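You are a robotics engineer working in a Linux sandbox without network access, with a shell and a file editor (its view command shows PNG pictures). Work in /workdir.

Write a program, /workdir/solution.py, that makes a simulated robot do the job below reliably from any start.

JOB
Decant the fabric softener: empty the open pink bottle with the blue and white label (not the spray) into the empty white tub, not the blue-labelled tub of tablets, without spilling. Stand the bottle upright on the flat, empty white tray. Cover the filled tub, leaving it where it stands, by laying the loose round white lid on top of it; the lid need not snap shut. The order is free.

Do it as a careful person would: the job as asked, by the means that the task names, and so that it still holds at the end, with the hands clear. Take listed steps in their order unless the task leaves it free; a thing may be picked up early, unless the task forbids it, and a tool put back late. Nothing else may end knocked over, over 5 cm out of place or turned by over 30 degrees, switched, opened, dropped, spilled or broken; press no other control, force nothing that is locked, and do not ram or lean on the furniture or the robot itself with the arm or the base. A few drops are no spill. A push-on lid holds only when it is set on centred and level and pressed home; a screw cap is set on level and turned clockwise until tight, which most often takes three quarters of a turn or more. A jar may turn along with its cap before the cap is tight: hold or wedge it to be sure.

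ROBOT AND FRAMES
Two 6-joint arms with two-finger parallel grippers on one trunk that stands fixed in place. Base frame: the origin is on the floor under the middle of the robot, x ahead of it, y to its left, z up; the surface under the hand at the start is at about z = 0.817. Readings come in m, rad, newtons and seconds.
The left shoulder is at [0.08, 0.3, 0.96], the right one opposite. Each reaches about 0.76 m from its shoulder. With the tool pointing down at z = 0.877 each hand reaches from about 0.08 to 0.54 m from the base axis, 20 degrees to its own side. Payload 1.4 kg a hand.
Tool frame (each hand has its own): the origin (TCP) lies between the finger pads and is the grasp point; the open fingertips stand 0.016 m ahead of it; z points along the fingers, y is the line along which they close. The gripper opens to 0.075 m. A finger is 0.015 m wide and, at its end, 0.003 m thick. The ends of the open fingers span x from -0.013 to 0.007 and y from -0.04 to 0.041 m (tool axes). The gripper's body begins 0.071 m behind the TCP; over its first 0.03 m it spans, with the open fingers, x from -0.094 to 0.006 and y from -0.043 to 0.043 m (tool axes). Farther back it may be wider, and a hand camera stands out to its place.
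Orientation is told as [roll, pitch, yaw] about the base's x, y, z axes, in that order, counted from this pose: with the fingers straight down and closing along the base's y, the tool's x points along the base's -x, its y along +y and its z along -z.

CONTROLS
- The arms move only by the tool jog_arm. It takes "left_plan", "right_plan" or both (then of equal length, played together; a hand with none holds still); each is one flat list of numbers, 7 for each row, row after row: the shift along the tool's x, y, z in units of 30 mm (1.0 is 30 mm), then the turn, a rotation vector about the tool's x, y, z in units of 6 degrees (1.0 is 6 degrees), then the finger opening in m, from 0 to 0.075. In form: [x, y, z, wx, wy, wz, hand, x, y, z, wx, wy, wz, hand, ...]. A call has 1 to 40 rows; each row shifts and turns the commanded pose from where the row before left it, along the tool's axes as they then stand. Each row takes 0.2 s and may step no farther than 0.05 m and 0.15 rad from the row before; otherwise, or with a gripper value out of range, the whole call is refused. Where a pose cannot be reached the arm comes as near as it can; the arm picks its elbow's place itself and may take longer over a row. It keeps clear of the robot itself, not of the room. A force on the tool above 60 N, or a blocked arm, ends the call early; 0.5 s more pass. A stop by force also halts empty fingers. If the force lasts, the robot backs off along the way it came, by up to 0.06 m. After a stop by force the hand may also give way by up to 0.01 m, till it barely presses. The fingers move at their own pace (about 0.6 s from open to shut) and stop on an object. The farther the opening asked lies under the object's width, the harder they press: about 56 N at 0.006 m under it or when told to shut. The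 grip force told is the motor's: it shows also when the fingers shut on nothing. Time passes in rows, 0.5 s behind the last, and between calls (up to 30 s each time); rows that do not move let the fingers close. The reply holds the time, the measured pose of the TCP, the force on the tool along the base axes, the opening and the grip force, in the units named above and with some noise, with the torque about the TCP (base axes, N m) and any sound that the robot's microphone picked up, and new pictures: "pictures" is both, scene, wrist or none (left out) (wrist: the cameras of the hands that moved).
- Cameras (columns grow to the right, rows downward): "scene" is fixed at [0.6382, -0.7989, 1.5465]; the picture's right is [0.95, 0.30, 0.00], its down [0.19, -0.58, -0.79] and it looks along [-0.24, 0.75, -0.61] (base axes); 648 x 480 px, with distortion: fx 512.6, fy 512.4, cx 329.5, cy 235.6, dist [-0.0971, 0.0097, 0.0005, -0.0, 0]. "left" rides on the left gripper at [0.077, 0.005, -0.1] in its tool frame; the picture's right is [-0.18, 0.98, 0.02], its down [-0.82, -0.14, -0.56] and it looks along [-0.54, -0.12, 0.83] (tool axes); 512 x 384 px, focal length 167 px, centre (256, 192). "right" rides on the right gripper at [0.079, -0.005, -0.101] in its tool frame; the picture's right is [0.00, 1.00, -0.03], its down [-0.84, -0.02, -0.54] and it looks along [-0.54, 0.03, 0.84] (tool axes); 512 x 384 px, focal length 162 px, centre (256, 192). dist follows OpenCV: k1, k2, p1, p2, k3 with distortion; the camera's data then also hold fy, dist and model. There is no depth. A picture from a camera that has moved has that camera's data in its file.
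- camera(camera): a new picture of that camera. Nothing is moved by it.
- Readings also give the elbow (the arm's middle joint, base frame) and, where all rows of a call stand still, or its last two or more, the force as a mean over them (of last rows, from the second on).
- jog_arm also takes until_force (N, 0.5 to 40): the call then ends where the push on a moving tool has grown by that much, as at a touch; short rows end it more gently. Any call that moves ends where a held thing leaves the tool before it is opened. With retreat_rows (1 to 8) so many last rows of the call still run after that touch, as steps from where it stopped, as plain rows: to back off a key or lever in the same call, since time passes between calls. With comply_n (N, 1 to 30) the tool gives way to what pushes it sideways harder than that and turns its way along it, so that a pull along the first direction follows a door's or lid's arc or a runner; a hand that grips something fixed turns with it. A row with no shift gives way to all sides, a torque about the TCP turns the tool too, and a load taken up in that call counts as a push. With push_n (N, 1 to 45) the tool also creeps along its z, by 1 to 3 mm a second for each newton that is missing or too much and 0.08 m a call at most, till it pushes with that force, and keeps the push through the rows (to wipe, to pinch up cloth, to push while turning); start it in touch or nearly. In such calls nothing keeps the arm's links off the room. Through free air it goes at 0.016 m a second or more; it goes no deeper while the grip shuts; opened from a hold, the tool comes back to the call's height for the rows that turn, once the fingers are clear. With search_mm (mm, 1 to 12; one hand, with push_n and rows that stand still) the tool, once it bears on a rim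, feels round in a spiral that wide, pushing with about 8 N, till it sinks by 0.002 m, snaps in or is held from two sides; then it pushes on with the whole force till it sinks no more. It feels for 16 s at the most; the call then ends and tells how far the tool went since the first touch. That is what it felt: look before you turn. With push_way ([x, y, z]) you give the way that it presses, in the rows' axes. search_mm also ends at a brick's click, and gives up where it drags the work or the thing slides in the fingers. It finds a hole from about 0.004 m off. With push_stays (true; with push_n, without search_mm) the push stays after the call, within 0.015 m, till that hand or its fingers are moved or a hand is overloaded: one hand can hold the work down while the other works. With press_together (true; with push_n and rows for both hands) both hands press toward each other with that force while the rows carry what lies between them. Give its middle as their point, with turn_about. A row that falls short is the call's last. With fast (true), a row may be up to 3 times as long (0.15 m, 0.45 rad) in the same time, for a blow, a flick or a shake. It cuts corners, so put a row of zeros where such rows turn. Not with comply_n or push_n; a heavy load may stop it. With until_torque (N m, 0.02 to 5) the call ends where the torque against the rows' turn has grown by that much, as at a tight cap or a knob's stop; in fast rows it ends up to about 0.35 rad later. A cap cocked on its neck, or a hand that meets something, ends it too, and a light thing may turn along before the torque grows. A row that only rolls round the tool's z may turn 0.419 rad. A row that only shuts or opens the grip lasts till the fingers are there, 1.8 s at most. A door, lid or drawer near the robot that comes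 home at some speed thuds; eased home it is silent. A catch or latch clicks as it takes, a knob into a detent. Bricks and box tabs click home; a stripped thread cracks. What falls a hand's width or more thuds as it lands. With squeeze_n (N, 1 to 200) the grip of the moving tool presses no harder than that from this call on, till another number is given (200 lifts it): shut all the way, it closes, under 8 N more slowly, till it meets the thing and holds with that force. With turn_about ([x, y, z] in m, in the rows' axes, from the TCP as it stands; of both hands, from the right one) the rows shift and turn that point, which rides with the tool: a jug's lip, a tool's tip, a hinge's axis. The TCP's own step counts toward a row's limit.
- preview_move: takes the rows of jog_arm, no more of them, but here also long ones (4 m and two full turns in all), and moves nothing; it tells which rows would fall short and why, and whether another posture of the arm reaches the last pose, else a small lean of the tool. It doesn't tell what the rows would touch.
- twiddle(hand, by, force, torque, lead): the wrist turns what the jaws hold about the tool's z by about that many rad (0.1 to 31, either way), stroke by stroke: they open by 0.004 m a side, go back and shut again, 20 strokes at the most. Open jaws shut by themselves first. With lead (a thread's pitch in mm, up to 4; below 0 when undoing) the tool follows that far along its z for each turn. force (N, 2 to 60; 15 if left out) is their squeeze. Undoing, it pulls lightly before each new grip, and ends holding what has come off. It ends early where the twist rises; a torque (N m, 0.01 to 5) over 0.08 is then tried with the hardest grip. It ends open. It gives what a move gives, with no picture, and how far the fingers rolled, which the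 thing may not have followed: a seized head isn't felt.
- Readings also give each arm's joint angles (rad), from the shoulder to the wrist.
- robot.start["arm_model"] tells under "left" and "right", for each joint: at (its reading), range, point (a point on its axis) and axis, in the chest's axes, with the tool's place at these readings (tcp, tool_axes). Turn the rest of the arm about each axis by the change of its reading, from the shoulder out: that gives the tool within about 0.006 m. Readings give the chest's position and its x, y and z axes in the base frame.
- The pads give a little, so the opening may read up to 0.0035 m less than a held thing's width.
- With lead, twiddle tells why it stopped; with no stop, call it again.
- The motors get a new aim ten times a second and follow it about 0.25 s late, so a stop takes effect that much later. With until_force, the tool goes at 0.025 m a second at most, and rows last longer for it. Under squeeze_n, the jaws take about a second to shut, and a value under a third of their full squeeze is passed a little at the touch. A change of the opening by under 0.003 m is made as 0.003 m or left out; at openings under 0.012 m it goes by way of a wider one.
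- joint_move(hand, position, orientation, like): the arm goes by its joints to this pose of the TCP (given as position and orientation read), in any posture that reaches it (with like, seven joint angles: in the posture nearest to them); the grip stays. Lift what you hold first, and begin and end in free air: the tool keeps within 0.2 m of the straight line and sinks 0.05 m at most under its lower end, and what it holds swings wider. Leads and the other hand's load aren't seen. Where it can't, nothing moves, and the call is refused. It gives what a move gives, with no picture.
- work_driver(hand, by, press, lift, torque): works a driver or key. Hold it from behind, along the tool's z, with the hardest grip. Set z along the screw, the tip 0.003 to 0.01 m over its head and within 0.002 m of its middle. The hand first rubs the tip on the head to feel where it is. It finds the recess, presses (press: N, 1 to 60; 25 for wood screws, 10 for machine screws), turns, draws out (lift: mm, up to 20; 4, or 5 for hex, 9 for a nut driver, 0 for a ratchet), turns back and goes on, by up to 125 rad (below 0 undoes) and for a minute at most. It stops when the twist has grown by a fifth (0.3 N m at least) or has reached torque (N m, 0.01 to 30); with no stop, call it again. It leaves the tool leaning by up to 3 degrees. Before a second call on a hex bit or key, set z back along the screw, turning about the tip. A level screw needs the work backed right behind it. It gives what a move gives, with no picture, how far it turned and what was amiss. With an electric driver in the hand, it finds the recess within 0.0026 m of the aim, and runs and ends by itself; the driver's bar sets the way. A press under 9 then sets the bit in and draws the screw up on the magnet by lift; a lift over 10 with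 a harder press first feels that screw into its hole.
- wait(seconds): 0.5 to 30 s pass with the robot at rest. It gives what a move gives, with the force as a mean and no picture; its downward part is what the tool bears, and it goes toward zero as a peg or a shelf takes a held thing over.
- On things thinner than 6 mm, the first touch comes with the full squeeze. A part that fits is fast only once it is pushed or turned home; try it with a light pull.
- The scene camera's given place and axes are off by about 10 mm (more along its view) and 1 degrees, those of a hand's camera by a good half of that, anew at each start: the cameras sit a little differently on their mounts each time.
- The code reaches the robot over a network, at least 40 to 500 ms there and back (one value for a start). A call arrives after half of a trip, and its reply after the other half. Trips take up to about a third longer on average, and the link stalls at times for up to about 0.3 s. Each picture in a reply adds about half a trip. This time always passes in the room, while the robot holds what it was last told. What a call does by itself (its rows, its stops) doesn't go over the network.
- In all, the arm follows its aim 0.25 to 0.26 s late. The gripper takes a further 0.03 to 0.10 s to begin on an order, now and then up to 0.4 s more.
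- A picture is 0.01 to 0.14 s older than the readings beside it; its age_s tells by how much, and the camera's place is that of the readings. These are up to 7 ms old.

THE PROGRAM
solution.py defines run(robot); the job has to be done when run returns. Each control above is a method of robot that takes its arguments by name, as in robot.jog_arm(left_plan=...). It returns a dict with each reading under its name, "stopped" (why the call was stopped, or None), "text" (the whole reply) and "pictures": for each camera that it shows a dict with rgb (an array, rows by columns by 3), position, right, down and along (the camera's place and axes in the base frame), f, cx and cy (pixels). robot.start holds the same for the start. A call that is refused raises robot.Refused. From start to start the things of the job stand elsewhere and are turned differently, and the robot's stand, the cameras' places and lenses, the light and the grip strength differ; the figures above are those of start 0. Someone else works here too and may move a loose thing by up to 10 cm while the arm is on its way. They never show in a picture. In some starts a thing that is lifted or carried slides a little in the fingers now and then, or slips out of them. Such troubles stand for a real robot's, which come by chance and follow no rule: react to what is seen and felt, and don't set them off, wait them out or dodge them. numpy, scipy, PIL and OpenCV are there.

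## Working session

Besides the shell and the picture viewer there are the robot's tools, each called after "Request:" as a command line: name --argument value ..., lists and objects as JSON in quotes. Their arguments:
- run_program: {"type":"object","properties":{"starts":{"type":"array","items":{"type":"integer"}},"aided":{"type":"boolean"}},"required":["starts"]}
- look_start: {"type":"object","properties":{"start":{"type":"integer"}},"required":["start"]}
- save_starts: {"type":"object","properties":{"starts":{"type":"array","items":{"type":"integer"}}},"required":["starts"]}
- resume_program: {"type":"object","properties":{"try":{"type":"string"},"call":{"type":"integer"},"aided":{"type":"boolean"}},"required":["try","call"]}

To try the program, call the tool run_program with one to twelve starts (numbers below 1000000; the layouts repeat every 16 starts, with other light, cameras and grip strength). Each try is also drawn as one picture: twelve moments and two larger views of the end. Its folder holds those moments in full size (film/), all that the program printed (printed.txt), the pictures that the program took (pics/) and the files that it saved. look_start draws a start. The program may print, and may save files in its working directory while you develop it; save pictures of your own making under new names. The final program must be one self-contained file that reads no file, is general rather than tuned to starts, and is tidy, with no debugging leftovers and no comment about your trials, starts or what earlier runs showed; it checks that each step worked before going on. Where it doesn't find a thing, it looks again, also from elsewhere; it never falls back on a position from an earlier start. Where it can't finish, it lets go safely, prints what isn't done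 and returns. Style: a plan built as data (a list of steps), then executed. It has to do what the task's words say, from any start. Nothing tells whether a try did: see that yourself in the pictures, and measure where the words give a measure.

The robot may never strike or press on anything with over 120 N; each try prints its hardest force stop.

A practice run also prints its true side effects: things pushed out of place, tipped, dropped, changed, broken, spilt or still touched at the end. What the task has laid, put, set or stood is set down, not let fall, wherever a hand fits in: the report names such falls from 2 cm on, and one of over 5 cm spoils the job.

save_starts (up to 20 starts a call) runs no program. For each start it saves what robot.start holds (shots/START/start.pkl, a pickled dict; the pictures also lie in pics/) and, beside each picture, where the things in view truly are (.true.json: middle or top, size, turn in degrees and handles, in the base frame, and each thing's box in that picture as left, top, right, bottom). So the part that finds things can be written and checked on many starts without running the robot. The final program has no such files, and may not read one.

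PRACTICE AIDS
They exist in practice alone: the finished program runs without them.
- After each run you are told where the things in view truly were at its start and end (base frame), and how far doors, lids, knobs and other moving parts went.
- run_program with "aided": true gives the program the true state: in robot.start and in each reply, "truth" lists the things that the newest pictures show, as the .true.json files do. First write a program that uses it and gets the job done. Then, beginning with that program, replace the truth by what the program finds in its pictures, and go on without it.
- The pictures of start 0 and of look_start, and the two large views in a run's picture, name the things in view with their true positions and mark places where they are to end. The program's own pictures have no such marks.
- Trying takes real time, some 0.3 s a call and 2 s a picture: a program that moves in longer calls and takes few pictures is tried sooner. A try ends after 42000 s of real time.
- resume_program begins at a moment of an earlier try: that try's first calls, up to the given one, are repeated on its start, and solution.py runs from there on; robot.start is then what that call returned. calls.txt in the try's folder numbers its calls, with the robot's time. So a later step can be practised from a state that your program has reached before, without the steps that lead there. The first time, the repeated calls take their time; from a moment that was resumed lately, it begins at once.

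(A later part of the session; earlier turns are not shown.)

```bash
cd /workdir && sed -n 1,520p solution.py
```

```text
"""Decant the fabric softener, stand the bottle on the tray and cover the tub.

Things are found by fitting their outlines to the pictures.  The straight lines
of the room tell how each camera, and so each hand, is truly turned.  The job is
a list of steps, each with an action and a check (see PLAN at the end).
"""
from collections import Counter, namedtuple
from itertools import product

import cv2
import numpy as np
from scipy.spatial.transform import Rotation

DEG = np.pi / 180
MM = 0.001
UP = np.array([0.0, 0.0, 1.0])


class Setback(Exception):
    """A step went wrong in a way that another attempt may mend."""


# ---------------------------------------------------------------- geometry

def unit(v):
    v = np.asarray(v, float)
    return v / np.maximum(np.linalg.norm(v, axis=-1, keepdims=True), 1e-12)


def turn(vector):
    """Rotation matrices of rotation vectors."""
    vector = np.array(vector, float)
    return Rotation.from_rotvec(vector.reshape(-1, 3)).as_matrix().reshape(vector.shape + (3,))


def turn_vector(matrix):
    return Rotation.from_matrix(matrix).as_rotvec()


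def turn_onto(a, b):
    """The smallest rotation that takes direction a to direction b."""
    axis = np.cross(a, b)
    return turn(unit(axis) * np.arctan2(np.linalg.norm(axis), np.dot(a, b)))


def heading(angle):
    angle = np.asarray(angle, float)
    return np.stack([np.cos(angle), np.sin(angle), 0 * angle], -1)


def bearing(v):
    return np.arctan2(v[..., 1], v[..., 0])


def gap(a, b):
    """Level distance between two points."""
    return float(np.hypot(a[0] - b[0], a[1] - b[1]))


def dot(a, b):
    return (a * b).sum(-1)


def tool_axes(azimuth, pitch, roll=0.0):
    """Axes of a tool that points along azimuth, pitch below level, rolled about its z."""
    angles = np.stack(np.broadcast_arrays(azimuth, pitch + np.pi / 2, roll), -1)
    return Rotation.from_euler("ZYZ", angles).as_matrix()


class Pose:
    """A place and axes; both may carry leading dimensions to hold many poses."""

    def __init__(self, place, axes=None):
        self.place = np.array(place, float)
        self.axes = np.eye(3) if axes is None else np.array(axes, float)

    def __matmul__(self, other):
        return Pose(self.place + (self.axes @ other.place[..., None])[..., 0], self.axes @ other.axes)

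    def __getitem__(self, index):
        return Pose(self.place[index], self.axes[index])

    def inverse(self):
        back = np.swapaxes(self.axes, -1, -2)
        return Pose(-(back @ self.place[..., None])[..., 0], back)

    def apply(self, points):
        return np.asarray(points, float) @ np.swapaxes(self.axes, -1, -2) + self.place[..., None, :]

    def shifted(self, shift):
        return Pose(self.place + shift, self.axes)

    def tilt(self):
        return np.arccos(np.clip(self.axes[..., 2, 2], -1, 1))

    def line_to(self, other, step=0.01, swing=3 * DEG):
        """Poses along the straight way to another pose, that one included."""
        vector = turn_vector(other.axes @ self.axes.T)
        shift = other.place - self.place
        count = int(max(np.linalg.norm(shift) / step, np.linalg.norm(vector) / swing)) + 1
        part = np.arange(1, count + 1)[:, None] / count
        return Pose(self.place + part * shift, turn(part * vector) @ self.axes)


def stack(*poses):
    """Rows of poses from equally long lists of them."""
    return Pose(np.stack([pose.place for pose in poses], 1), np.stack([pose.axes for pose in poses], 1))


# ---------------------------------------------------------------- the arm's build

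UPPER_ARM, FOREARM, WRIST_LINK, HAND_LENGTH, HAND_OFFSET, ELBOW_BEND = 0.264, 0.2522, 0.074, 0.1663, 0.044, 0.2403
JOINT_LOW = np.array([-2.58, -1.53, 0.42, -1.535, 0.22, -2.059])
JOINT_HIGH = np.array([3.01, 2.05, 3.05, 1.535, 2.92, 2.059])
WIDE_OPEN = 0.075


def arm_root(side):
    return np.array([0.06, 0.3 * side, 0.96])


def solve_joints(side, tool):
    """The six joint angles that give a tool pose; out of reach, the elbow passes its limit."""
    x, z = tool.axes[..., 0], tool.axes[..., 2]
    wrist = tool.place - HAND_LENGTH * z - HAND_OFFSET * x - arm_root(side)
    azimuth = bearing(wrist)
    out = heading(azimuth)
    droop = np.arctan2(dot(z, out), z[..., 2]) % (2 * np.pi)
    veer = np.arcsin(np.clip(dot(z, heading(azimuth + np.pi / 2)), -1, 1))
    a, b = dot(wrist, out) - 0.02 - WRIST_LINK * np.sin(droop), wrist[..., 2] - WRIST_LINK * np.cos(droop)
    cosine = (a * a + b * b - UPPER_ARM ** 2 - FOREARM ** 2) / (2 * UPPER_ARM * FOREARM)
    fold = np.arccos(np.clip(cosine, -1, 1))
    shoulder = np.arctan2(a, b) - np.arctan2(FOREARM * np.sin(fold), UPPER_ARM + FOREARM * np.cos(fold))
    elbow = fold + ELBOW_BEND - np.maximum(cosine - 1, 0)
    unrolled = np.cos(droop)[..., None] * out - np.sin(droop)[..., None] * UP
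    roll = np.arctan2(dot(np.cross(unrolled, x), z), dot(unrolled, x))
    return np.stack([-side * azimuth, shoulder, elbow, droop - shoulder - elbow,
                     np.pi / 2 + side * veer, -side * roll], -1)


def joint_room(joints):
    """How far the joint nearest to its limit is from it."""
    return np.minimum(joints - JOINT_LOW, JOINT_HIGH - joints).min(-1)


def arm_chain(side, joints):
    """The places of shoulder, elbow, forearm root and both wrist joints, and the tool's pose."""
    swing, shoulder, elbow, bend, veer, roll = np.moveaxis(np.asarray(joints, float), -1, 0)[..., None]
    out, sideways = heading(-side * swing[..., 0]), heading(np.pi / 2 - side * swing[..., 0])

    def along(angle):
        return np.sin(angle) * out + np.cos(angle) * UP

    droop, veer = shoulder + elbow + bend, side * (veer - np.pi / 2)
    first = arm_root(side) + 0.02 * out
    second = first + UPPER_ARM * along(shoulder)
    third = second + FOREARM * along(shoulder + elbow - ELBOW_BEND)
    wrist = third + WRIST_LINK * along(droop)
    z = np.cos(veer) * along(droop) + np.sin(veer) * sideways
    x = (turn(-side * roll * z) @ along(droop + np.pi / 2)[..., None])[..., 0]
    tool = Pose(wrist + HAND_LENGTH * z + HAND_OFFSET * x, np.stack([x, np.cross(z, x), z], -1))
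    return (first, second, third - 0.245 * along(shoulder + elbow), third, wrist), tool


def box(*spans):
    return np.array(list(product(*spans)), float)


BALL = unit(np.delete(box(*3 * [(-1, 0, 1)]), 13, 0))


def rod(a, b, radius):
    return np.concatenate([np.add(a, radius * BALL), np.add(b, radius * BALL)])


def arm_parts(side, joints):
    """Convex clouds of points round the arm's links."""
    chain = arm_chain(side, joints)[0]
    return [rod(a, b, 0.045) for a, b in zip(chain, chain[1:])]


def hand_parts(opening):
    """Convex clouds of points, in the tool's frame: two fingers, body, motor, camera."""
    finger = np.concatenate([box((-0.005, 0.006), (0, 0.003), (0.016,)), box((-0.025, 0.006), (0, 0.008), (-0.01,)),
                             box((-0.075, 0.006), (0,), (-0.062,)), box((-0.02, 0.006), (0.027,), (-0.06,))])
    fingers = [(finger + [0, opening / 2, 0]) * [1, side, 1] for side in (-1, 1)]
    return fingers + [box((-0.094, 0.006), (-0.043, 0.043), (-0.095, -0.066)),
                      rod((-0.044, 0, -0.11), (-0.044, 0, -0.18), 0.034),
                      rod((0.088, 0, -0.115), (0.02, 0, -0.15), 0.018)]


def skin(parts):
    """Points spread through convex clouds, for telling how near they come to something."""
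    points = np.concatenate(parts + [(part[:, None] + part).reshape(-1, 3) / 2 for part in parts if len(part) < 20])
    return points[np.unique(np.round(points / 0.01), axis=0, return_index=True)[1]]


# ---------------------------------------------------------------- shapes

# How red, green and blue change across an edge, going outward or upward.
ANY = (0.0, 0.0, 0.0)
LIGHTER = (0.33, 0.33, 0.33)
PINKER = (1.0, -1.0, 0.0)
PALER = (-1.0, 1.0, 0.0)
GREENER = (-0.2, 0.6, -1.0)

# Colours, as tests on the logarithms of red, green and blue, less the counter's, that all reach 1 on that colour.
PINK = ((2.5, -2.5, 0.0), (0.0, -8.0, 8.0))
BLUE = ((-2.0, 0.0, 2.0), (0.0, -3.0, 3.0))
GREEN = ((0.0, 6.0, -6.0), (-25.0, 25.0, 0.0), (0.0, -2.5, 0.0))

Outline = namedtuple("Outline", "points along across change")


def join(outlines):
    return Outline(*(np.concatenate(parts) for parts in zip(*outlines)))


def stroke(a, b, across, change, count):
    """Outline samples along a straight edge."""
    a, b = np.array(a, float), np.array(b, float)
    part = (np.arange(count)[:, None] + 0.5) / count
    return Outline(a + part * (b - a), *(np.tile(v, (count, 1)) for v in ((b - a) / count, across, change)))


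class Round:
    """A thing that is round about its z, with the origin under its foot.

    walls: (height, radius, height, radius, change) of the flanks that show in outline.
    rings: (height, radius, change, kind) of its level edges; kind is "foot", "band" or "rim".
    tints: (height, colour) of the coloured zones that tell it from other things.
    play: how much it may have shifted (mm) and turned (degrees) in the fingers between two looks.
    slides: the larger shifts by which it may have slipped in the fingers.
    """
    yaws = (0.0,)

    def __init__(self, name, profile, walls, rings, tints=(), play=(0,) * 6, slides=()):
        self.name, self.walls, self.rings, self.tints, self.slides = name, walls, rings, tints, slides
        self.play = np.array(play) * np.repeat([MM, DEG], 3)
        self.heights, self.radii = np.array(profile).T
        self.height, self.radius = self.heights[-1], self.radii.max()
        spokes = heading(np.arange(16) * np.pi / 8)
        levels = np.union1d(self.heights, np.arange(0, self.height, 0.02))
        self.cloud = np.concatenate([spokes * np.interp(h, self.heights, self.radii) + h * UP for h in levels])

    def outline(self, eye):
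        """The edges that show from the eye, which is given in the thing's own frame."""
        far, toward = max(np.hypot(eye[0], eye[1]), 1e-6), bearing(eye)
        parts = []
        for h0, r0, h1, r1, change in self.walls:
            cosine = (r0 + (r1 - r0) / (h1 - h0) * (eye[2] - h0)) / far
            if abs(cosine) < 0.95:
                for out in heading(toward + np.array([-1, 1]) * np.arccos(cosine)):
                    parts.append(stroke(r0 * out + h0 * UP, r1 * out + h1 * UP, out, change,
                                        max(3, int((h1 - h0) / 0.004))))
        for h, r, change, kind in self.rings:
            count = int(2 * np.pi * r / 0.005)
            out = heading(toward + np.arange(count) * 2 * np.pi / count)
            whole = (kind == "rim" and eye[2] > h) or (kind == "foot" and eye[2] < h)
            if not whole:
                out = out[out @ eye > r + 0.08 * far]
            across = np.tile(UP, (len(out), 1)) if kind == "band" else out + (UP if kind == "rim" else -UP)
            if whole:
                across = out
            parts.append(Outline(r * out + h * UP, np.cross(UP, out) * 0.005, across, np.tile(change, (len(out), 1))))
        return join(parts)

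    def distance(self, points):
        """About how far points, in the thing's frame, lie outside it."""
        out = np.hypot(points[..., 0], points[..., 1]) - np.interp(points[..., 2], self.heights, self.radii)
        return outside(out, points[..., 2] - self.height)


class Tray:
    """A shallow oblong dish with rounded corners, with the origin under its middle."""
    name = "tray"
    half = np.array([0.085, 0.070])
    corner, height, floor, radius = 0.016, 0.015, 0.003, 0.10
    yaws, tints = np.arange(0, 180, 5) * DEG, ()

    def __init__(self):
        self.cloud = np.array([[x * self.half[0], y * self.half[1], h]
                               for x, y, h in product((-1, 1), (-1, 1), (0, self.height))])

    def outline(self, eye):
        parts = []
        for k, out in enumerate(heading(np.arange(4) * np.pi / 2)):
            middle = out * (self.half[k % 2] - 0.001) + self.height * UP
            side = np.cross(UP, out) * (self.half[1 - k % 2] - self.corner)
            parts.append(stroke(middle - side, middle + side, out, ANY, 22))
        return join(parts)

    def distance(self, points):
        return outside((np.abs(points[..., :2]) - self.half).max(-1), points[..., 2] - self.height)


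def outside(a, b):
    """Signed distance from a square corner, given the distances beyond its two faces."""
    return np.hypot(np.maximum(a, 0), np.maximum(b, 0)) + np.minimum(np.maximum(a, b), 0)


BOTTLE = Round("bottle", [(0, 0.0335), (0.116, 0.0335), (0.160, 0.016), (0.188, 0.016)],
               [(0.008, 0.0335, 0.036, 0.0335, PALER), (0.042, 0.034, 0.112, 0.034, ANY),
                (0.124, 0.0295, 0.160, 0.0147, PALER), (0.178, 0.0143, 0.186, 0.0143, PALER)],
               [(0.003, 0.0318, PALER, "foot"), (0.039, 0.034, PALER, "band"), (0.0567, 0.034, LIGHTER, "band"),
                (0.1144, 0.034, PINKER, "band"), (0.188, 0.0143, PALER, "rim")],
               [(0.022, PINK), (0.048, BLUE), (0.128, PINK), (0.150, PINK)],
               play=(4, 4, 3, 2, 2, 0), slides=np.outer(np.arange(1, 6), -0.02 * UP))
TUB = Round("tub", [(0, 0.054), (0.097, 0.061)],
            [(0.005, 0.054, 0.090, 0.060, ANY)],
            [(0.0062, 0.054, GREENER, "band"), (0.0235, 0.0553, LIGHTER, "band"), (0.0975, 0.0594, ANY, "rim")],
            [(0.015, GREEN)])
LID = Round("lid", [(0, 0.065), (0.009, 0.065)],
            [(0.002, 0.064, 0.007, 0.064, ANY)],
            [(0.0, 0.0638, ANY, "foot"), (0.0083, 0.0635, ANY, "rim")],
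            play=(2.5, 2.5, 2.5, 2, 2, 0), slides=0.018 * heading(np.arange(6) * np.pi / 3))
TRAY = Tray()
THINGS = (BOTTLE, TUB, LID, TRAY)

# The outline of a finger as its camera sees it: x, y beyond the pad, z in the tool's frame.
FINGER_TIP = MM * np.array((6.2, 0.7, 14.8))
FINGER_INNER = MM * np.array([(3.4, 0.1, 15.9), (-5.2, 0.1, 15.8), (-10.2, 0.0, 10.1), (-18.0, 0.0, 1.2),
                              (-27.0, 0.6, -9.0), (-35.8, 1.2, -18.6), (-43.9, 1.8, -27.2)])
FINGER_OUTER = MM * np.array([(5.9, 2.3, 15.3), (6.0, 3.0, 13.1), (6.1, 5.7, -2.8), (6.4, 7.2, -12.2),
                              (6.7, 11.8, -24.0), (6.8, 16.3, -35.1), (6.9, 20.1, -44.2)])


def finger_outline(opening):
    parts = []
    for side, (line, out) in product((-1, 1), ((FINGER_INNER, -1), (FINGER_OUTER, 1))):
        line = (line + [0, opening / 2, 0]) * [1, side, 1]
        parts += [stroke(a, b, (0, side * out, 0), LIGHTER, 5) for a, b in zip(line, line[1:])]
        tip = (FINGER_TIP + [0, opening / 2, 0]) * [1, side, 1]
        parts += 3 * [stroke(tip - [0, 0.002, 0], tip + [0, 0.002, 0], (1, 0, 1), LIGHTER, 1)]
    return join(parts)


# ---------------------------------------------------------------- pictures

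class View:
    """One picture, with the best known pose of its camera (x right, y down, z along the view)."""

    def __init__(self, picture, arm=None):
        self.arm, self.joints = arm, arm and arm.joints()
        self.rgb = np.ascontiguousarray(picture["rgb"], np.uint8)
        self.image = cv2.GaussianBlur(self.rgb.astype(np.float32), (0, 0), 0.6)
        self.focal = np.array([picture["f"], picture.get("fy", picture["f"])])
        self.centre = np.array([picture["cx"], picture["cy"]]) - 0.5
        self.lens = np.array(picture.get("dist", np.zeros(5)), float)
        u, _, v = np.linalg.svd(np.column_stack([picture["right"], picture["down"], picture["along"]]))
        self.pose = Pose(picture["position"], u @ v)
        self.cover = np.full(self.rgb.shape[:2], np.inf, np.float32)

    def project(self, points):
        local = (points - self.pose.place) @ self.pose.axes
        depth = np.maximum(local[..., 2], 1e-3)
        x, y = local[..., 0] / depth, local[..., 1] / depth
        if self.lens.any():
            k1, k2, p1, p2, k3 = self.lens
            r = np.minimum(x * x + y * y, 1.5)
            grow = 1 + r * (k1 + r * (k2 + r * k3))
            x, y = (x * grow + 2 * p1 * x * y + p2 * (r + 2 * x * x),
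                    y * grow + 2 * p2 * x * y + p1 * (r + 2 * y * y))
        return np.clip(np.stack([x, y], -1) * self.focal + self.centre, -1e4, 1e4)

    def rays(self, pixels):
        flat = ((np.asarray(pixels, float) - self.centre) / self.focal).reshape(-1, 1, 2)
        flat = cv2.undistortPoints(flat, np.eye(3), self.lens).reshape(-1, 2)
        return unit(np.column_stack([flat, np.ones(len(flat))]))

    def sample(self, pixels):
        return cv2.remap(self.image, pixels.astype(np.float32), None, cv2.INTER_CUBIC,
                         borderMode=cv2.BORDER_REPLICATE)

    def covered(self, clouds):
        """A map of the distance behind which convex bodies hide the view."""
        cover = self.cover.copy()
        for cloud in clouds:
            ahead = cloud[(cloud - self.pose.place) @ self.pose.axes[:, 2] > 0.01]
            if len(ahead) > 3:
                mask = np.zeros(cover.shape, np.uint8)
                cv2.fillConvexPoly(mask, cv2.convexHull(np.round(self.project(ahead)).astype(np.int32)), 1)
                mask = cv2.dilate(mask, np.ones((5, 5), np.uint8)) > 0
                cover[mask] = np.minimum(cover[mask], np.linalg.norm(cloud.mean(0) - self.pose.place))
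        return cover

    def shows(self, points, cover=None):
        cover = self.cover if cover is None else cover
        pixels = np.round(self.project(points)).astype(int)
        within = np.clip(pixels, 3, np.array(cover.shape[::-1]) - 4)
        free = np.linalg.norm(points - self.pose.place, axis=-1) < cover[within[..., 1], within[..., 0]]
        return free & (within == pixels).all(-1)

    def room_axes(self, guess, span):
        """The camera's axes in the room's square frame, from straight lines, and how unsure they are."""
        grey = (255 * (cv2.cvtColor(self.rgb, cv2.COLOR_RGB2GRAY) / 255.0) ** 0.7).astype(np.uint8)
        lines = cv2.createLineSegmentDetector(cv2.LSD_REFINE_STD, 0.8, 0.6, 1.2).detect(grey)[0]
        lines = np.zeros((0, 4)) if lines is None else lines.reshape(-1, 4)
        length = np.hypot(*(lines[:, :2] - lines[:, 2:]).T)
        column, row = np.clip((lines[:, :2] + lines[:, 2:]) / 2, 0, np.array(grey.shape[::-1]) - 1).astype(int).T
        keep = (length > 14) & np.isinf(self.cover[row, column])
        if keep.sum() < 12:
            return guess, span
        a, b, length = self.rays(lines[keep, :2]), self.rays(lines[keep, 2:]), length[keep]
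        normal, middle = unit(np.cross(a, b)).T, unit(a + b).T

        def lean(axes):
            return np.sqrt(np.maximum(1 - (axes @ middle) ** 2, 0.02))

        ticks = np.arange(-span, span + 1e-6, 1.5 * DEG)
        grid = np.array(list(product(ticks, repeat=3)))
        tried = turn(grid) @ guess
        votes = np.exp(-0.5 * ((np.abs(tried @ normal) / lean(tried)).min(1) / 0.022) ** 2) @ np.minimum(length, 100)
        axes = tried[np.argmax(votes * np.exp(-0.1 * dot(grid, grid) / span ** 2))]
        noise, each = 0.003 + 0.25 / length, np.arange(len(length))
        for slack in (0.02, 0.012, 0.008, 0.004, 0.002, 0, 0, 0):
            turned, scale = axes @ normal, lean(axes)
            way = np.abs(turned / scale).argmin(0)
            miss = (turned / scale)[way, each]
            slope = np.cross(turned.T, np.eye(3)[way]) / scale[way, each, None]
            weight = np.maximum(1 - (miss / (3 * (noise + slack))) ** 2, 0) ** 2 / noise ** 2
            sure = slope.T @ (slope * weight[:, None]) + np.eye(3) / span ** 2
            axes = turn(-np.linalg.solve(sure, slope.T @ (weight * miss))) @ axes
        return axes, np.linalg.eigvalsh(sure)[0] ** -0.5

    def profiles(self, outline, pose, reach, cover):
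        """Edge strength across an outline: its points, pixels, normals, weights, offsets and strengths."""
        points = pose.apply(outline.points)
        seen = self.shows(points, cover)
        if seen.sum() < 4:
            return None
        points, change = points[seen], outline.change[seen]
        pixels = self.project(points)
        along = self.project(points + outline.along[seen] @ pose.axes.T) - pixels
        across = self.project(points + 1e-4 * outline.across[seen] @ pose.axes.T) - pixels
        normal = unit(along[:, ::-1] * [1, -1])
        normal *= np.where(dot(normal, across) < 0, -1, 1)[:, None]
        offsets = np.arange(-reach - 1.5, reach + 1.6, 0.5)
        line = pixels[:, None] + offsets[:, None] * normal[:, None]
        colour = sum(self.sample(line + k * unit(along)[:, None]) for k in (-1, 0, 1)) / 3
        step = (colour[:, 3:] - colour[:, :-3]) / (colour.mean((1, 2), keepdims=True) + 20)
        light = step.mean(-1)
        loose = np.sqrt(light ** 2 + 2 * ((step - light[..., None]) ** 2).sum(-1))
        strength = np.where(change.any(1)[:, None], np.maximum(dot(step, change[:, None]), 0), loose)
        weight = np.minimum(np.linalg.norm(along, axis=1) / 3, 1)
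        return Profiles(outline.points[seen], pixels, normal, weight, (offsets[3:] + offsets[:-3]) / 2, strength)


Profiles = namedtuple("Profiles", "points pixels normal weight offsets strength")
Fit = namedtuple("Fit", "pose sure support shown")


def clarity(strength):
    return strength ** 2 / (strength ** 2 + 0.04 ** 2)


def nearest_edges(found, reach):
    """For each profile, the offset of the likeliest edge and how clear that edge is."""
    left, middle, right = found.strength[:, :-2], found.strength[:, 1:-1], found.strength[:, 2:]
    offsets = found.offsets[1:-1]
    appeal = middle / (middle + 0.15) * np.exp(-(offsets / reach) ** 2) * ((middle >= left) & (middle > right))
    each, best = np.arange(len(middle)), appeal.argmax(1)
    a, b, c = left[each, best], middle[each, best], right[each, best]
    fine = np.clip(0.25 * (c - a) / np.maximum(2 * b - a - c, 1e-9), -0.25, 0.25)
    return offsets[best] + fine, clarity(b) * (appeal[each, best] > 0)


def nudged(pose, change):
    return Pose(pose.place + change[:3], turn(change[3:]) @ pose.axes)


def slopes(view, found, pose):
    """How many pixels each outline point moves along its normal for a change of the pose."""
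    moved = [view.project(nudged(pose, 1e-5 * way).apply(found.points)) for way in np.eye(6)]
    return np.column_stack([dot(m - found.pixels, found.normal) / 1e-5 for m in moved])


def fit_outline(view, cover, outline_from, start, spread, search=0):
    """Fit a thing's pose to the edges in a view.

    The columns of spread are the changes of pose (shift, turn) of one standard deviation.  With
    search, that many poses round the start are scored first and the best of them are refined.
    """
    def measure(pose, reach):
        outline = outline_from((view.pose.place - pose.place) @ pose.axes)
        found = view.profiles(outline, pose, reach, cover)
        return (found, slopes(view, found, pose), len(found.points) / len(outline.points)) if found else (None, None, 0)

    def refine(state):
        for reach in np.array([3, 3, 2, 1, 1]) + np.round(3 * blur) / 2:
            found, slope, shown = measure(nudged(start, spread @ state), reach)
            if not found:
                return Fit(start, np.zeros((6, 6)), 0.0, 0.0), 0.0
            offset, clear = nearest_edges(found, reach)
            lever, change = slope @ spread, np.zeros(len(state))
            for width in reach * np.array([1.2, 0.8, 0.6, 0.6]):
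                weight = found.weight * clear / (1 + ((offset - lever @ change) / width) ** 2) ** 2 / blur ** 2
                change = np.linalg.solve(lever.T @ (lever * weight[:, None]) + np.eye(len(state)),
                                         lever.T @ (weight * offset) - state)
            state = state + change
        support = np.average(clear * np.exp(-0.5 * ((offset - lever @ change) / blur) ** 2), weights=found.weight)
        fit = Fit(nudged(start, spread @ state), slope.T @ (slope * weight[:, None]), support, shown)
        return fit, support * np.exp(-0.01 * state @ state)

    blur = np.hypot(0.8, MM * view.focal[0] / max(np.linalg.norm(start.place - view.pose.place), 0.1))
    seeds, (found, slope, _) = [np.zeros(spread.shape[1])], measure(start, 30)
    if search and found:
        tried = np.random.default_rng(0).normal(0, 1.2, (search, spread.shape[1]))
        soft = cv2.GaussianBlur(found.strength / (found.strength + 0.1), (7, 1), 1.5)
        moves = tried @ (slope @ spread).T
        index = np.clip(np.round((moves - found.offsets[0]) * 2).astype(int), 0, len(found.offsets) - 1)
        score = soft[np.arange(len(soft)), index] @ found.weight
        for _ in range(3):
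            best = np.argmax(score)
            seeds.append(tried[best])
            score[((moves - moves[best]) ** 2).mean(1) < 4] = -1
    return max((refine(seed) for seed in seeds), key=lambda result: result[1])[0]


def spread_of(shift, swing=(0, 0, 0), axes=None):
```

Request:
run_program --starts '[180,181,182,183,184,185,186,187]'

```text
start 180: the program ran to its end; ended at 304 s after 222 calls; force stops 0; side effects: none; picture: runs/035_start180/film.png
truly, at the start (base frame, m): pink softener bottle middle [0.662, 0.149, 0.917], turned 107.0 degrees; soap paste tub middle [0.533, -0.047, 0.872], turned -165.0 degrees; enamel soap tray middle [0.538, 0.395, 0.831], turned -57.0 degrees; lid middle [0.525, -0.258, 0.828], turned -175.0 degrees; jaw of peg tray one middle [0.74, 0.31, 0.832], turned to -0.0 degrees (shut 0.0, open 17.0); red clothes peg middle [0.75, 0.309, 0.832], turned -87.0 degrees; jaw of peg tray two middle [0.748, 0.22, 0.832], turned to -0.0 degrees (shut 0.0, open 17.0); beige clothes peg middle [0.757, 0.22, 0.832], turned -82.0 degrees; jaw of peg tray three middle [0.771, 0.313, 0.832], turned to -0.0 degrees (shut 0.0, open 17.0); green clothes peg middle [0.78, 0.312, 0.832], turned -84.0 degrees; jaw of peg tray four middle [0.779, 0.223, 0.832], turned to -0.0 degrees (shut 0.0, open 17.0); peg tray middle [0.794, 0.268, 0.84], turned -85.0 degrees; yellow clothes peg middle [0.788, 0.222, 0.832], turned -86.0 degrees; jaw of peg tray five middle [0.801, 0.315, 0.832], turned to -0.0 degrees (shut 0.0, open 17.0); red clothes peg middle [0.81, 0.315, 0.832], turned -81.0 degrees; jaw of peg tray six middle [0.808, 0.226, 0.832], turned to -0.0 degrees (shut 0.0, open 17.0)
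truly, at the end (base frame, m): pink softener bottle middle [0.538, 0.396, 0.921], turned 138.0 degrees; soap paste tub middle [0.532, -0.047, 0.872], turned -165.0 degrees; enamel soap tray middle [0.538, 0.395, 0.831], turned -57.0 degrees; lid middle [0.532, -0.048, 0.92], turned -164.0 degrees
truly, parts that move: jaw of peg tray one turns from 0 (shut) to 17 (open) degrees: -0 at the start, -0 to -0 on the way, -0 at the end; jaw of peg tray two turns from 0 (shut) to 17 (open) degrees: -0 at the start, -0 to -0 on the way, -0 at the end; jaw of peg tray three turns from 0 (shut) to 17 (open) degrees: -0 at the start, -0 to -0 on the way, -0 at the end; jaw of peg tray four turns from 0 (shut) to 17 (open) degrees: -0 at the start, -0 to -0 on the way, -0 at the end; jaw of peg tray five turns from 0 (shut) to 17 (open) degrees: -0 at the start, -0 to -0 on the way, -0 at the end; jaw of peg tray six turns from 0 (shut) to 17 (open) degrees: -0 at the start, -0 to -0 on the way, -0 at the end; jaw of peg tray eight turns from 0 (shut) to 17 (open) degrees: -0 at the start, -0 to -0 on the way, -0 at the end; jaw of peg tray seven turns from 0 (shut) to 17 (open) degrees: -0 at the start, -0 to -0 on the way, -0 at the end
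Done.

start 181: the program ran to its end; ended at 416 s after 291 calls; force stops 0; side effects: none; picture: runs/035_start181/film.png
truly, at the start (base frame, m): pink softener bottle middle [0.57, 0.011, 0.915], turned -156.0 degrees; soap paste tub middle [0.595, -0.219, 0.87], turned 153.0 degrees; enamel soap tray middle [0.607, 0.207, 0.829], turned -20.0 degrees; lid middle [0.464, -0.379, 0.826], turned 176.0 degrees; scrub brush middle [0.744, -0.251, 0.84], turned -63.0 degrees; jaw of peg tray one middle [0.766, 0.149, 0.831], turned to -0.0 degrees (shut 0.0, open 17.0); red clothes peg middle [0.775, 0.146, 0.831], turned -97.0 degrees; tablet drawer middle [0.686, 0.472, 0.651], slid to 0.0 (shut 0.0, open 0.368); jaw of peg tray three middle [0.796, 0.147, 0.831], turned to -0.0 degrees (shut 0.0, open 17.0); jaw of peg tray two middle [0.759, 0.059, 0.831], turned to -0.0 degrees (shut 0.0, open 17.0); green clothes peg middle [0.805, 0.144, 0.831], turned -94.0 degrees; beige clothes peg middle [0.769, 0.056, 0.831], turned -92.0 degrees; blue soap bar middle [0.781, -0.082, 0.836], turned -101.0 degrees
truly, at the end (base frame, m): pink softener bottle middle [0.607, 0.203, 0.919], turned -138.0 degrees; soap paste tub middle [0.595, -0.219, 0.87], turned 153.0 degrees; enamel soap tray middle [0.607, 0.207, 0.829], turned -20.0 degrees; lid middle [0.596, -0.219, 0.919], turned -162.0 degrees
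truly, parts that move: jaw of peg tray one turns from 0 (shut) to 17 (open) degrees: -0 at the start, -0 to -0 on the way, -0 at the end; tablet drawer slides from 0 (shut) to 368 (open) mm: 0 at the start, 0 to 0 on the way, 0 at the end; jaw of peg tray three turns from 0 (shut) to 17 (open) degrees: -0 at the start, -0 to -0 on the way, -0 at the end; jaw of peg tray two turns from 0 (shut) to 17 (open) degrees: -0 at the start, -0 to -0 on the way, -0 at the end; jaw of peg tray four turns from 0 (shut) to 17 (open) degrees: -0 at the start, -0 to -0 on the way, -0 at the end; jaw of peg tray six turns from 0 (shut) to 17 (open) degrees: -0 at the start, -0 to -0 on the way, -0 at the end; dial scale pan slides from -2 (shut) to 26 (open) mm: 0 at the start, 0 to 0 on the way, 0 at the end; jaw of peg tray five turns from 0 (shut) to 17 (open) degrees: -0 at the start, -0 to -0 on the way, -0 at the end
Setback: the right arm stopped short (stopped in row 6 (right hand): the held thing left the tool; the commanded pose is now the measured one)
Done.

start 182: the program ran to its end; ended at 321 s after 230 calls; force stops 0; side effects: none; picture: runs/035_start182/film.png
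truly, at the start (base frame, m): pink softener bottle middle [0.656, 0.155, 0.908], turned -89.0 degrees; soap paste tub middle [0.573, -0.022, 0.862], turned 163.0 degrees; enamel soap tray middle [0.552, 0.406, 0.822], turned -172.0 degrees; lid middle [0.515, -0.263, 0.818], turned -175.0 degrees; jaw of peg tray one middle [0.735, 0.304, 0.823], turned to -0.0 degrees (shut 0.0, open 17.0); red clothes peg middle [0.744, 0.303, 0.823], turned -89.0 degrees; jaw of peg tray two middle [0.742, 0.214, 0.823], turned to -0.0 degrees (shut 0.0, open 17.0); beige clothes peg middle [0.751, 0.213, 0.823], turned -84.0 degrees; jaw of peg tray three middle [0.764, 0.307, 0.823], turned to -0.0 degrees (shut 0.0, open 17.0); green clothes peg middle [0.774, 0.305, 0.823], turned -86.0 degrees; jaw of peg tray four middle [0.772, 0.217, 0.823], turned to -0.0 degrees (shut 0.0, open 17.0); peg tray middle [0.787, 0.261, 0.831], turned -85.0 degrees; yellow clothes peg middle [0.781, 0.215, 0.823], turned -88.0 degrees; jaw of peg tray five middle [0.794, 0.309, 0.823], turned to -0.0 degrees (shut 0.0, open 17.0); red clothes peg middle [0.804, 0.308, 0.823], turned -83.0 degrees; jaw of peg tray six middle [0.802, 0.219, 0.823], turned to -0.0 degrees (shut 0.0, open 17.0)
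truly, at the end (base frame, m): pink softener bottle middle [0.556, 0.407, 0.912], turned -63.0 degrees; soap paste tub middle [0.571, -0.023, 0.862], turned 162.0 degrees; enamel soap tray middle [0.552, 0.406, 0.822], turned -172.0 degrees; lid middle [0.57, -0.024, 0.913], turned -157.0 degrees
truly, parts that move: jaw of peg tray one turns from 0 (shut) to 17 (open) degrees: -0 at the start, -0 to -0 on the way, -0 at the end; jaw of peg tray two turns from 0 (shut) to 17 (open) degrees: -0 at the start, -0 to -0 on the way, -0 at the end; jaw of peg tray three turns from 0 (shut) to 17 (open) degrees: -0 at the start, -0 to -0 on the way, -0 at the end; jaw of peg tray four turns from 0 (shut) to 17 (open) degrees: -0 at the start, -0 to -0 on the way, -0 at the end; jaw of peg tray five turns from 0 (shut) to 17 (open) degrees: -0 at the start, -0 to -0 on the way, -0 at the end; jaw of peg tray six turns from 0 (shut) to 17 (open) degrees: -0 at the start, -0 to -0 on the way, -0 at the end; jaw of peg tray eight turns from 0 (shut) to 17 (open) degrees: -0 at the start, -0 to -0 on the way, -0 at the end; jaw of peg tray seven turns from 0 (shut) to 17 (open) degrees: -0 at the start, -0 to -0 on the way, -0 at the end
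Done.

start 183: the program ran to its end; ended at 278 s after 255 calls; force stops 0; side effects: none; picture: runs/035_start183/film.png
truly, at the start (base frame, m): pink softener bottle middle [0.509, 0.081, 0.908], turned -67.0 degrees; soap paste tub middle [0.573, -0.097, 0.862], turned 92.0 degrees; enamel soap tray middle [0.54, 0.242, 0.822], turned -161.0 degrees; lid middle [0.523, -0.269, 0.819], turned -176.0 degrees; jaw of peg tray one middle [0.753, 0.293, 0.823], turned to -0.0 degrees (shut 0.0, open 17.0); red clothes peg middle [0.763, 0.291, 0.823], turned -90.0 degrees; jaw of peg tray two middle [0.759, 0.203, 0.823], turned to -0.0 degrees (shut 0.0, open 17.0); beige clothes peg middle [0.768, 0.202, 0.823], turned -85.0 degrees; jaw of peg tray three middle [0.783, 0.295, 0.823], turned to -0.0 degrees (shut 0.0, open 17.0); green clothes peg middle [0.792, 0.294, 0.823], turned -87.0 degrees; jaw of peg tray four middle [0.789, 0.205, 0.823], turned to -0.0 degrees (shut 0.0, open 17.0); peg tray middle [0.805, 0.249, 0.831], turned -86.0 degrees; blue soap bar middle [0.736, 0.065, 0.829], turned -93.0 degrees; yellow clothes peg middle [0.798, 0.203, 0.823], turned -89.0 degrees; jaw of peg tray five middle [0.813, 0.297, 0.823], turned to -0.0 degrees (shut 0.0, open 17.0); red clothes peg middle [0.822, 0.296, 0.823], turned -84.0 degrees
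truly, at the end (base frame, m): pink softener bottle middle [0.552, 0.239, 0.912], turned -52.0 degrees; soap paste tub middle [0.573, -0.098, 0.862], turned 91.0 degrees; enamel soap tray middle [0.54, 0.242, 0.822], turned -161.0 degrees; lid middle [0.573, -0.097, 0.911], turned -162.0 degrees
truly, parts that move: jaw of peg tray one turns from 0 (shut) to 17 (open) degrees: -0 at the start, -0 to -0 on the way, -0 at the end; jaw of peg tray two turns from 0 (shut) to 17 (open) degrees: -0 at the start, -0 to -0 on the way, -0 at the end; jaw of peg tray three turns from 0 (shut) to 17 (open) degrees: -0 at the start, -0 to -0 on the way, -0 at the end; jaw of peg tray four turns from 0 (shut) to 17 (open) degrees: -0 at the start, -0 to -0 on the way, -0 at the end; jaw of peg tray five turns from 0 (shut) to 17 (open) degrees: -0 at the start, -0 to -0 on the way, -0 at the end; jaw of peg tray six turns from 0 (shut) to 17 (open) degrees: -0 at the start, -0 to -0 on the way, -0 at the end; jaw of peg tray eight turns from 0 (shut) to 17 (open) degrees: -0 at the start, -0 to -0 on the way, -0 at the end; right counter door turns from 0 (shut) to 105 (open) degrees: 0 at the start, 0 to 0 on the way, 0 at the end
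Done.

start 184: the program ran to its end; ended at 289 s after 243 calls; force stops 0; side effects: none; picture: runs/035_start184/film.png
truly, at the start (base frame, m): pink softener bottle middle [0.495, 0.091, 0.923], turned 168.0 degrees; soap paste tub middle [0.516, -0.044, 0.878], turned 0.0 degrees; enamel soap tray middle [0.554, 0.287, 0.837], turned 137.0 degrees; lid middle [0.478, -0.287, 0.834], turned 176.0 degrees; jaw of peg tray one middle [0.777, 0.242, 0.838], turned to -0.0 degrees (shut 0.0, open 17.0); scrub brush middle [0.757, -0.158, 0.848], turned -141.0 degrees; red clothes peg middle [0.786, 0.239, 0.838], turned -96.0 degrees; jaw of peg tray two middle [0.771, 0.152, 0.838], turned to -0.0 degrees (shut 0.0, open 17.0); beige clothes peg middle [0.78, 0.15, 0.838], turned -91.0 degrees; jaw of peg tray three middle [0.806, 0.24, 0.838], turned to -0.0 degrees (shut 0.0, open 17.0); green clothes peg middle [0.815, 0.238, 0.838], turned -92.0 degrees; jaw of peg tray four middle [0.801, 0.15, 0.838], turned to -0.0 degrees (shut 0.0, open 17.0); wad of soap ends middle [0.779, -0.508, 0.851], turned -94.0 degrees; peg tray middle [0.822, 0.192, 0.846], turned -94.0 degrees; yellow clothes peg middle [0.81, 0.147, 0.838], turned -96.0 degrees; jaw of peg tray five middle [0.836, 0.238, 0.838], turned to -0.0 degrees (shut 0.0, open 17.0)
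truly, at the end (base frame, m): pink softener bottle middle [0.558, 0.286, 0.927], turned -167.0 degrees; soap paste tub middle [0.515, -0.043, 0.878], turned 0.0 degrees; enamel soap tray middle [0.554, 0.287, 0.837], turned 137.0 degrees; lid middle [0.515, -0.044, 0.926], turned -153.0 degrees
truly, parts that move: jaw of peg tray one turns from 0 (shut) to 17 (open) degrees: -0 at the start, -0 to -0 on the way, -0 at the end; jaw of peg tray two turns from 0 (shut) to 17 (open) degrees: -0 at the start, -0 to -0 on the way, -0 at the end; jaw of peg tray three turns from 0 (shut) to 17 (open) degrees: -0 at the start, -0 to -0 on the way, -0 at the end; jaw of peg tray four turns from 0 (shut) to 17 (open) degrees: -0 at the start, -0 to -0 on the way, -0 at the end; jaw of peg tray five turns from 0 (shut) to 17 (open) degrees: -0 at the start, -0 to -0 on the way, -0 at the end; jaw of peg tray six turns from 0 (shut) to 17 (open) degrees: -0 at the start, -0 to -0 on the way, -0 at the end; right counter door turns from 0 (shut) to 105 (open) degrees: 0 at the start, 0 to 0 on the way, 0 at the end
Done.

start 185: the program ran to its end; ended at 247 s after 236 calls; force stops 0; side effects: none; picture: runs/035_start185/film.png
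truly, at the start (base frame, m): pink softener bottle middle [0.546, 0.134, 0.914], turned 166.0 degrees; soap paste tub middle [0.563, -0.004, 0.869], turned -1.0 degrees; enamel soap tray middle [0.542, 0.263, 0.828], turned -180.0 degrees; lid middle [0.512, -0.272, 0.825], turned -178.0 degrees; jaw of peg tray one middle [0.757, 0.283, 0.829], turned to -0.0 degrees (shut 0.0, open 17.0); scrub brush middle [0.717, -0.11, 0.839], turned -52.0 degrees; red clothes peg middle [0.766, 0.281, 0.829], turned -91.0 degrees; jaw of peg tray two middle [0.76, 0.193, 0.829], turned to -0.0 degrees (shut 0.0, open 17.0); beige clothes peg middle [0.769, 0.192, 0.829], turned -86.0 degrees; jaw of peg tray three middle [0.789, 0.284, 0.829], turned to -0.0 degrees (shut 0.0, open 17.0); green clothes peg middle [0.798, 0.283, 0.829], turned -88.0 degrees; jaw of peg tray four middle [0.792, 0.195, 0.829], turned to -0.0 degrees (shut 0.0, open 17.0); peg tray middle [0.809, 0.238, 0.838], turned -88.0 degrees; yellow clothes peg middle [0.801, 0.193, 0.829], turned -90.0 degrees; jaw of peg tray five middle [0.819, 0.285, 0.829], turned to -0.0 degrees (shut 0.0, open 17.0); blue soap bar middle [0.745, 0.051, 0.835], turned -34.0 degrees
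truly, at the end (base frame, m): pink softener bottle middle [0.547, 0.263, 0.918], turned -180.0 degrees; soap paste tub middle [0.561, -0.005, 0.869], turned -1.0 degrees; enamel soap tray middle [0.542, 0.263, 0.828], turned -180.0 degrees; lid middle [0.561, -0.005, 0.918], turned -157.0 degrees
truly, parts that move: jaw of peg tray one turns from 0 (shut) to 17 (open) degrees: -0 at the start, -0 to -0 on the way, -0 at the end; jaw of peg tray two turns from 0 (shut) to 17 (open) degrees: -0 at the start, -0 to -0 on the way, -0 at the end; jaw of peg tray three turns from 0 (shut) to 17 (open) degrees: -0 at the start, -0 to -0 on the way, -0 at the end; jaw of peg tray four turns from 0 (shut) to 17 (open) degrees: -0 at the start, -0 to -0 on the way, -0 at the end; jaw of peg tray five turns from 0 (shut) to 17 (open) degrees: -0 at the start, -0 to -0 on the way, -0 at the end; jaw of peg tray six turns from 0 (shut) to 17 (open) degrees: -0 at the start, -0 to -0 on the way, -0 at the end; right counter door turns from 0 (shut) to 105 (open) degrees: 0 at the start, 0 to 0 on the way, 0 at the end
Done.

start 186: the program ran to its end; ended at 412 s after 257 calls; force stops 0; side effects: none; picture: runs/035_start186/film.png
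truly, at the start (base frame, m): pink softener bottle middle [0.702, -0.044, 0.917], turned -87.0 degrees; soap paste tub middle [0.589, -0.207, 0.872], turned -170.0 degrees; enamel soap tray middle [0.659, 0.175, 0.831], turned -11.0 degrees; lid middle [0.494, -0.386, 0.828], turned 174.0 degrees; scrub brush middle [0.771, -0.307, 0.842], turned -72.0 degrees; tablet drawer middle [0.741, 0.458, 0.652], slid to 0.0 (shut 0.0, open 0.368); jaw of peg tray one middle [0.812, 0.133, 0.832], turned to -0.0 degrees (shut 0.0, open 17.0)
truly, at the end (base frame, m): pink softener bottle middle [0.66, 0.173, 0.921], turned -56.0 degrees; soap paste tub middle [0.586, -0.207, 0.872], turned -170.0 degrees; enamel soap tray middle [0.659, 0.175, 0.831], turned -11.0 degrees; lid middle [0.586, -0.207, 0.92], turned -168.0 degrees
truly, parts that move: tablet drawer slides from 0 (shut) to 368 (open) mm: 0 at the start, 0 to 0 on the way, 0 at the end; jaw of peg tray one turns from 0 (shut) to 17 (open) degrees: -0 at the start, -0 to -0 on the way, -0 at the end; jaw of peg tray two turns from 0 (shut) to 17 (open) degrees: -0 at the start, -0 to -0 on the way, -0 at the end; jaw of peg tray four turns from 0 (shut) to 17 (open) degrees: -0 at the start, -0 to -0 on the way, -0 at the end; jaw of peg tray six turns from 0 (shut) to 17 (open) degrees: -0 at the start, -0 to -0 on the way, -0 at the end; jaw of peg tray eight turns from 0 (shut) to 17 (open) degrees: -0 at the start, -0 to -0 on the way, -0 at the end; jaw of peg tray three turns from 0 (shut) to 17 (open) degrees: -0 at the start, -0 to -0 on the way, -0 at the end; jaw of peg tray five turns from 0 (shut) to 17 (open) degrees: -0 at the start, -0 to -0 on the way, -0 at the end
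Done.

start 187: the program ran to its end; ended at 299 s after 238 calls; force stops 0; side effects: none; picture: runs/035_start187/film.png
truly, at the start (base frame, m): pink softener bottle middle [0.703, 0.053, 0.923], turned -71.0 degrees; soap paste tub middle [0.596, -0.123, 0.877], turned -9.0 degrees; enamel soap tray middle [0.591, 0.259, 0.837], turned -116.0 degrees; lid middle [0.517, -0.278, 0.833], turned 178.0 degrees; jaw of peg tray one middle [0.799, 0.261, 0.838], turned to -0.0 degrees (shut 0.0, open 17.0); red clothes peg middle [0.809, 0.258, 0.838], turned -95.0 degrees; jaw of peg tray two middle [0.796, 0.17, 0.838], turned to -0.0 degrees (shut 0.0, open 17.0); beige clothes peg middle [0.806, 0.168, 0.838], turned -90.0 degrees; jaw of peg tray three middle [0.829, 0.26, 0.838], turned to -0.0 degrees (shut 0.0, open 17.0); green clothes peg middle [0.839, 0.257, 0.838], turned -92.0 degrees
truly, at the end (base frame, m): pink softener bottle middle [0.588, 0.259, 0.927], turned -54.0 degrees; soap paste tub middle [0.595, -0.123, 0.877], turned -10.0 degrees; enamel soap tray middle [0.591, 0.259, 0.837], turned -116.0 degrees; lid middle [0.596, -0.124, 0.926], turned -172.0 degrees
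truly, parts that move: jaw of peg tray one turns from 0 (shut) to 17 (open) degrees: -0 at the start, -0 to -0 on the way, -0 at the end; jaw of peg tray two turns from 0 (shut) to 17 (open) degrees: -0 at the start, -0 to -0 on the way, -0 at the end; jaw of peg tray three turns from 0 (shut) to 17 (open) degrees: -0 at the start, -0 to -0 on the way, -0 at the end; jaw of peg tray four turns from 0 (shut) to 17 (open) degrees: -0 at the start, -0 to -0 on the way, -0 at the end; jaw of peg tray six turns from 0 (shut) to 17 (open) degrees: -0 at the start, -0 to -0 on the way, -0 at the end; jaw of peg tray eight turns from 0 (shut) to 17 (open) degrees: -0 at the start, -0 to -0 on the way, -0 at the end; jaw of peg tray five turns from 0 (shut) to 17 (open) degrees: -0 at the start, -0 to -0 on the way, -0 at the end; right counter door turns from 0 (shut) to 105 (open) degrees: 0 at the start, 0 to 0 on the way, 0 at the end
Done.
```

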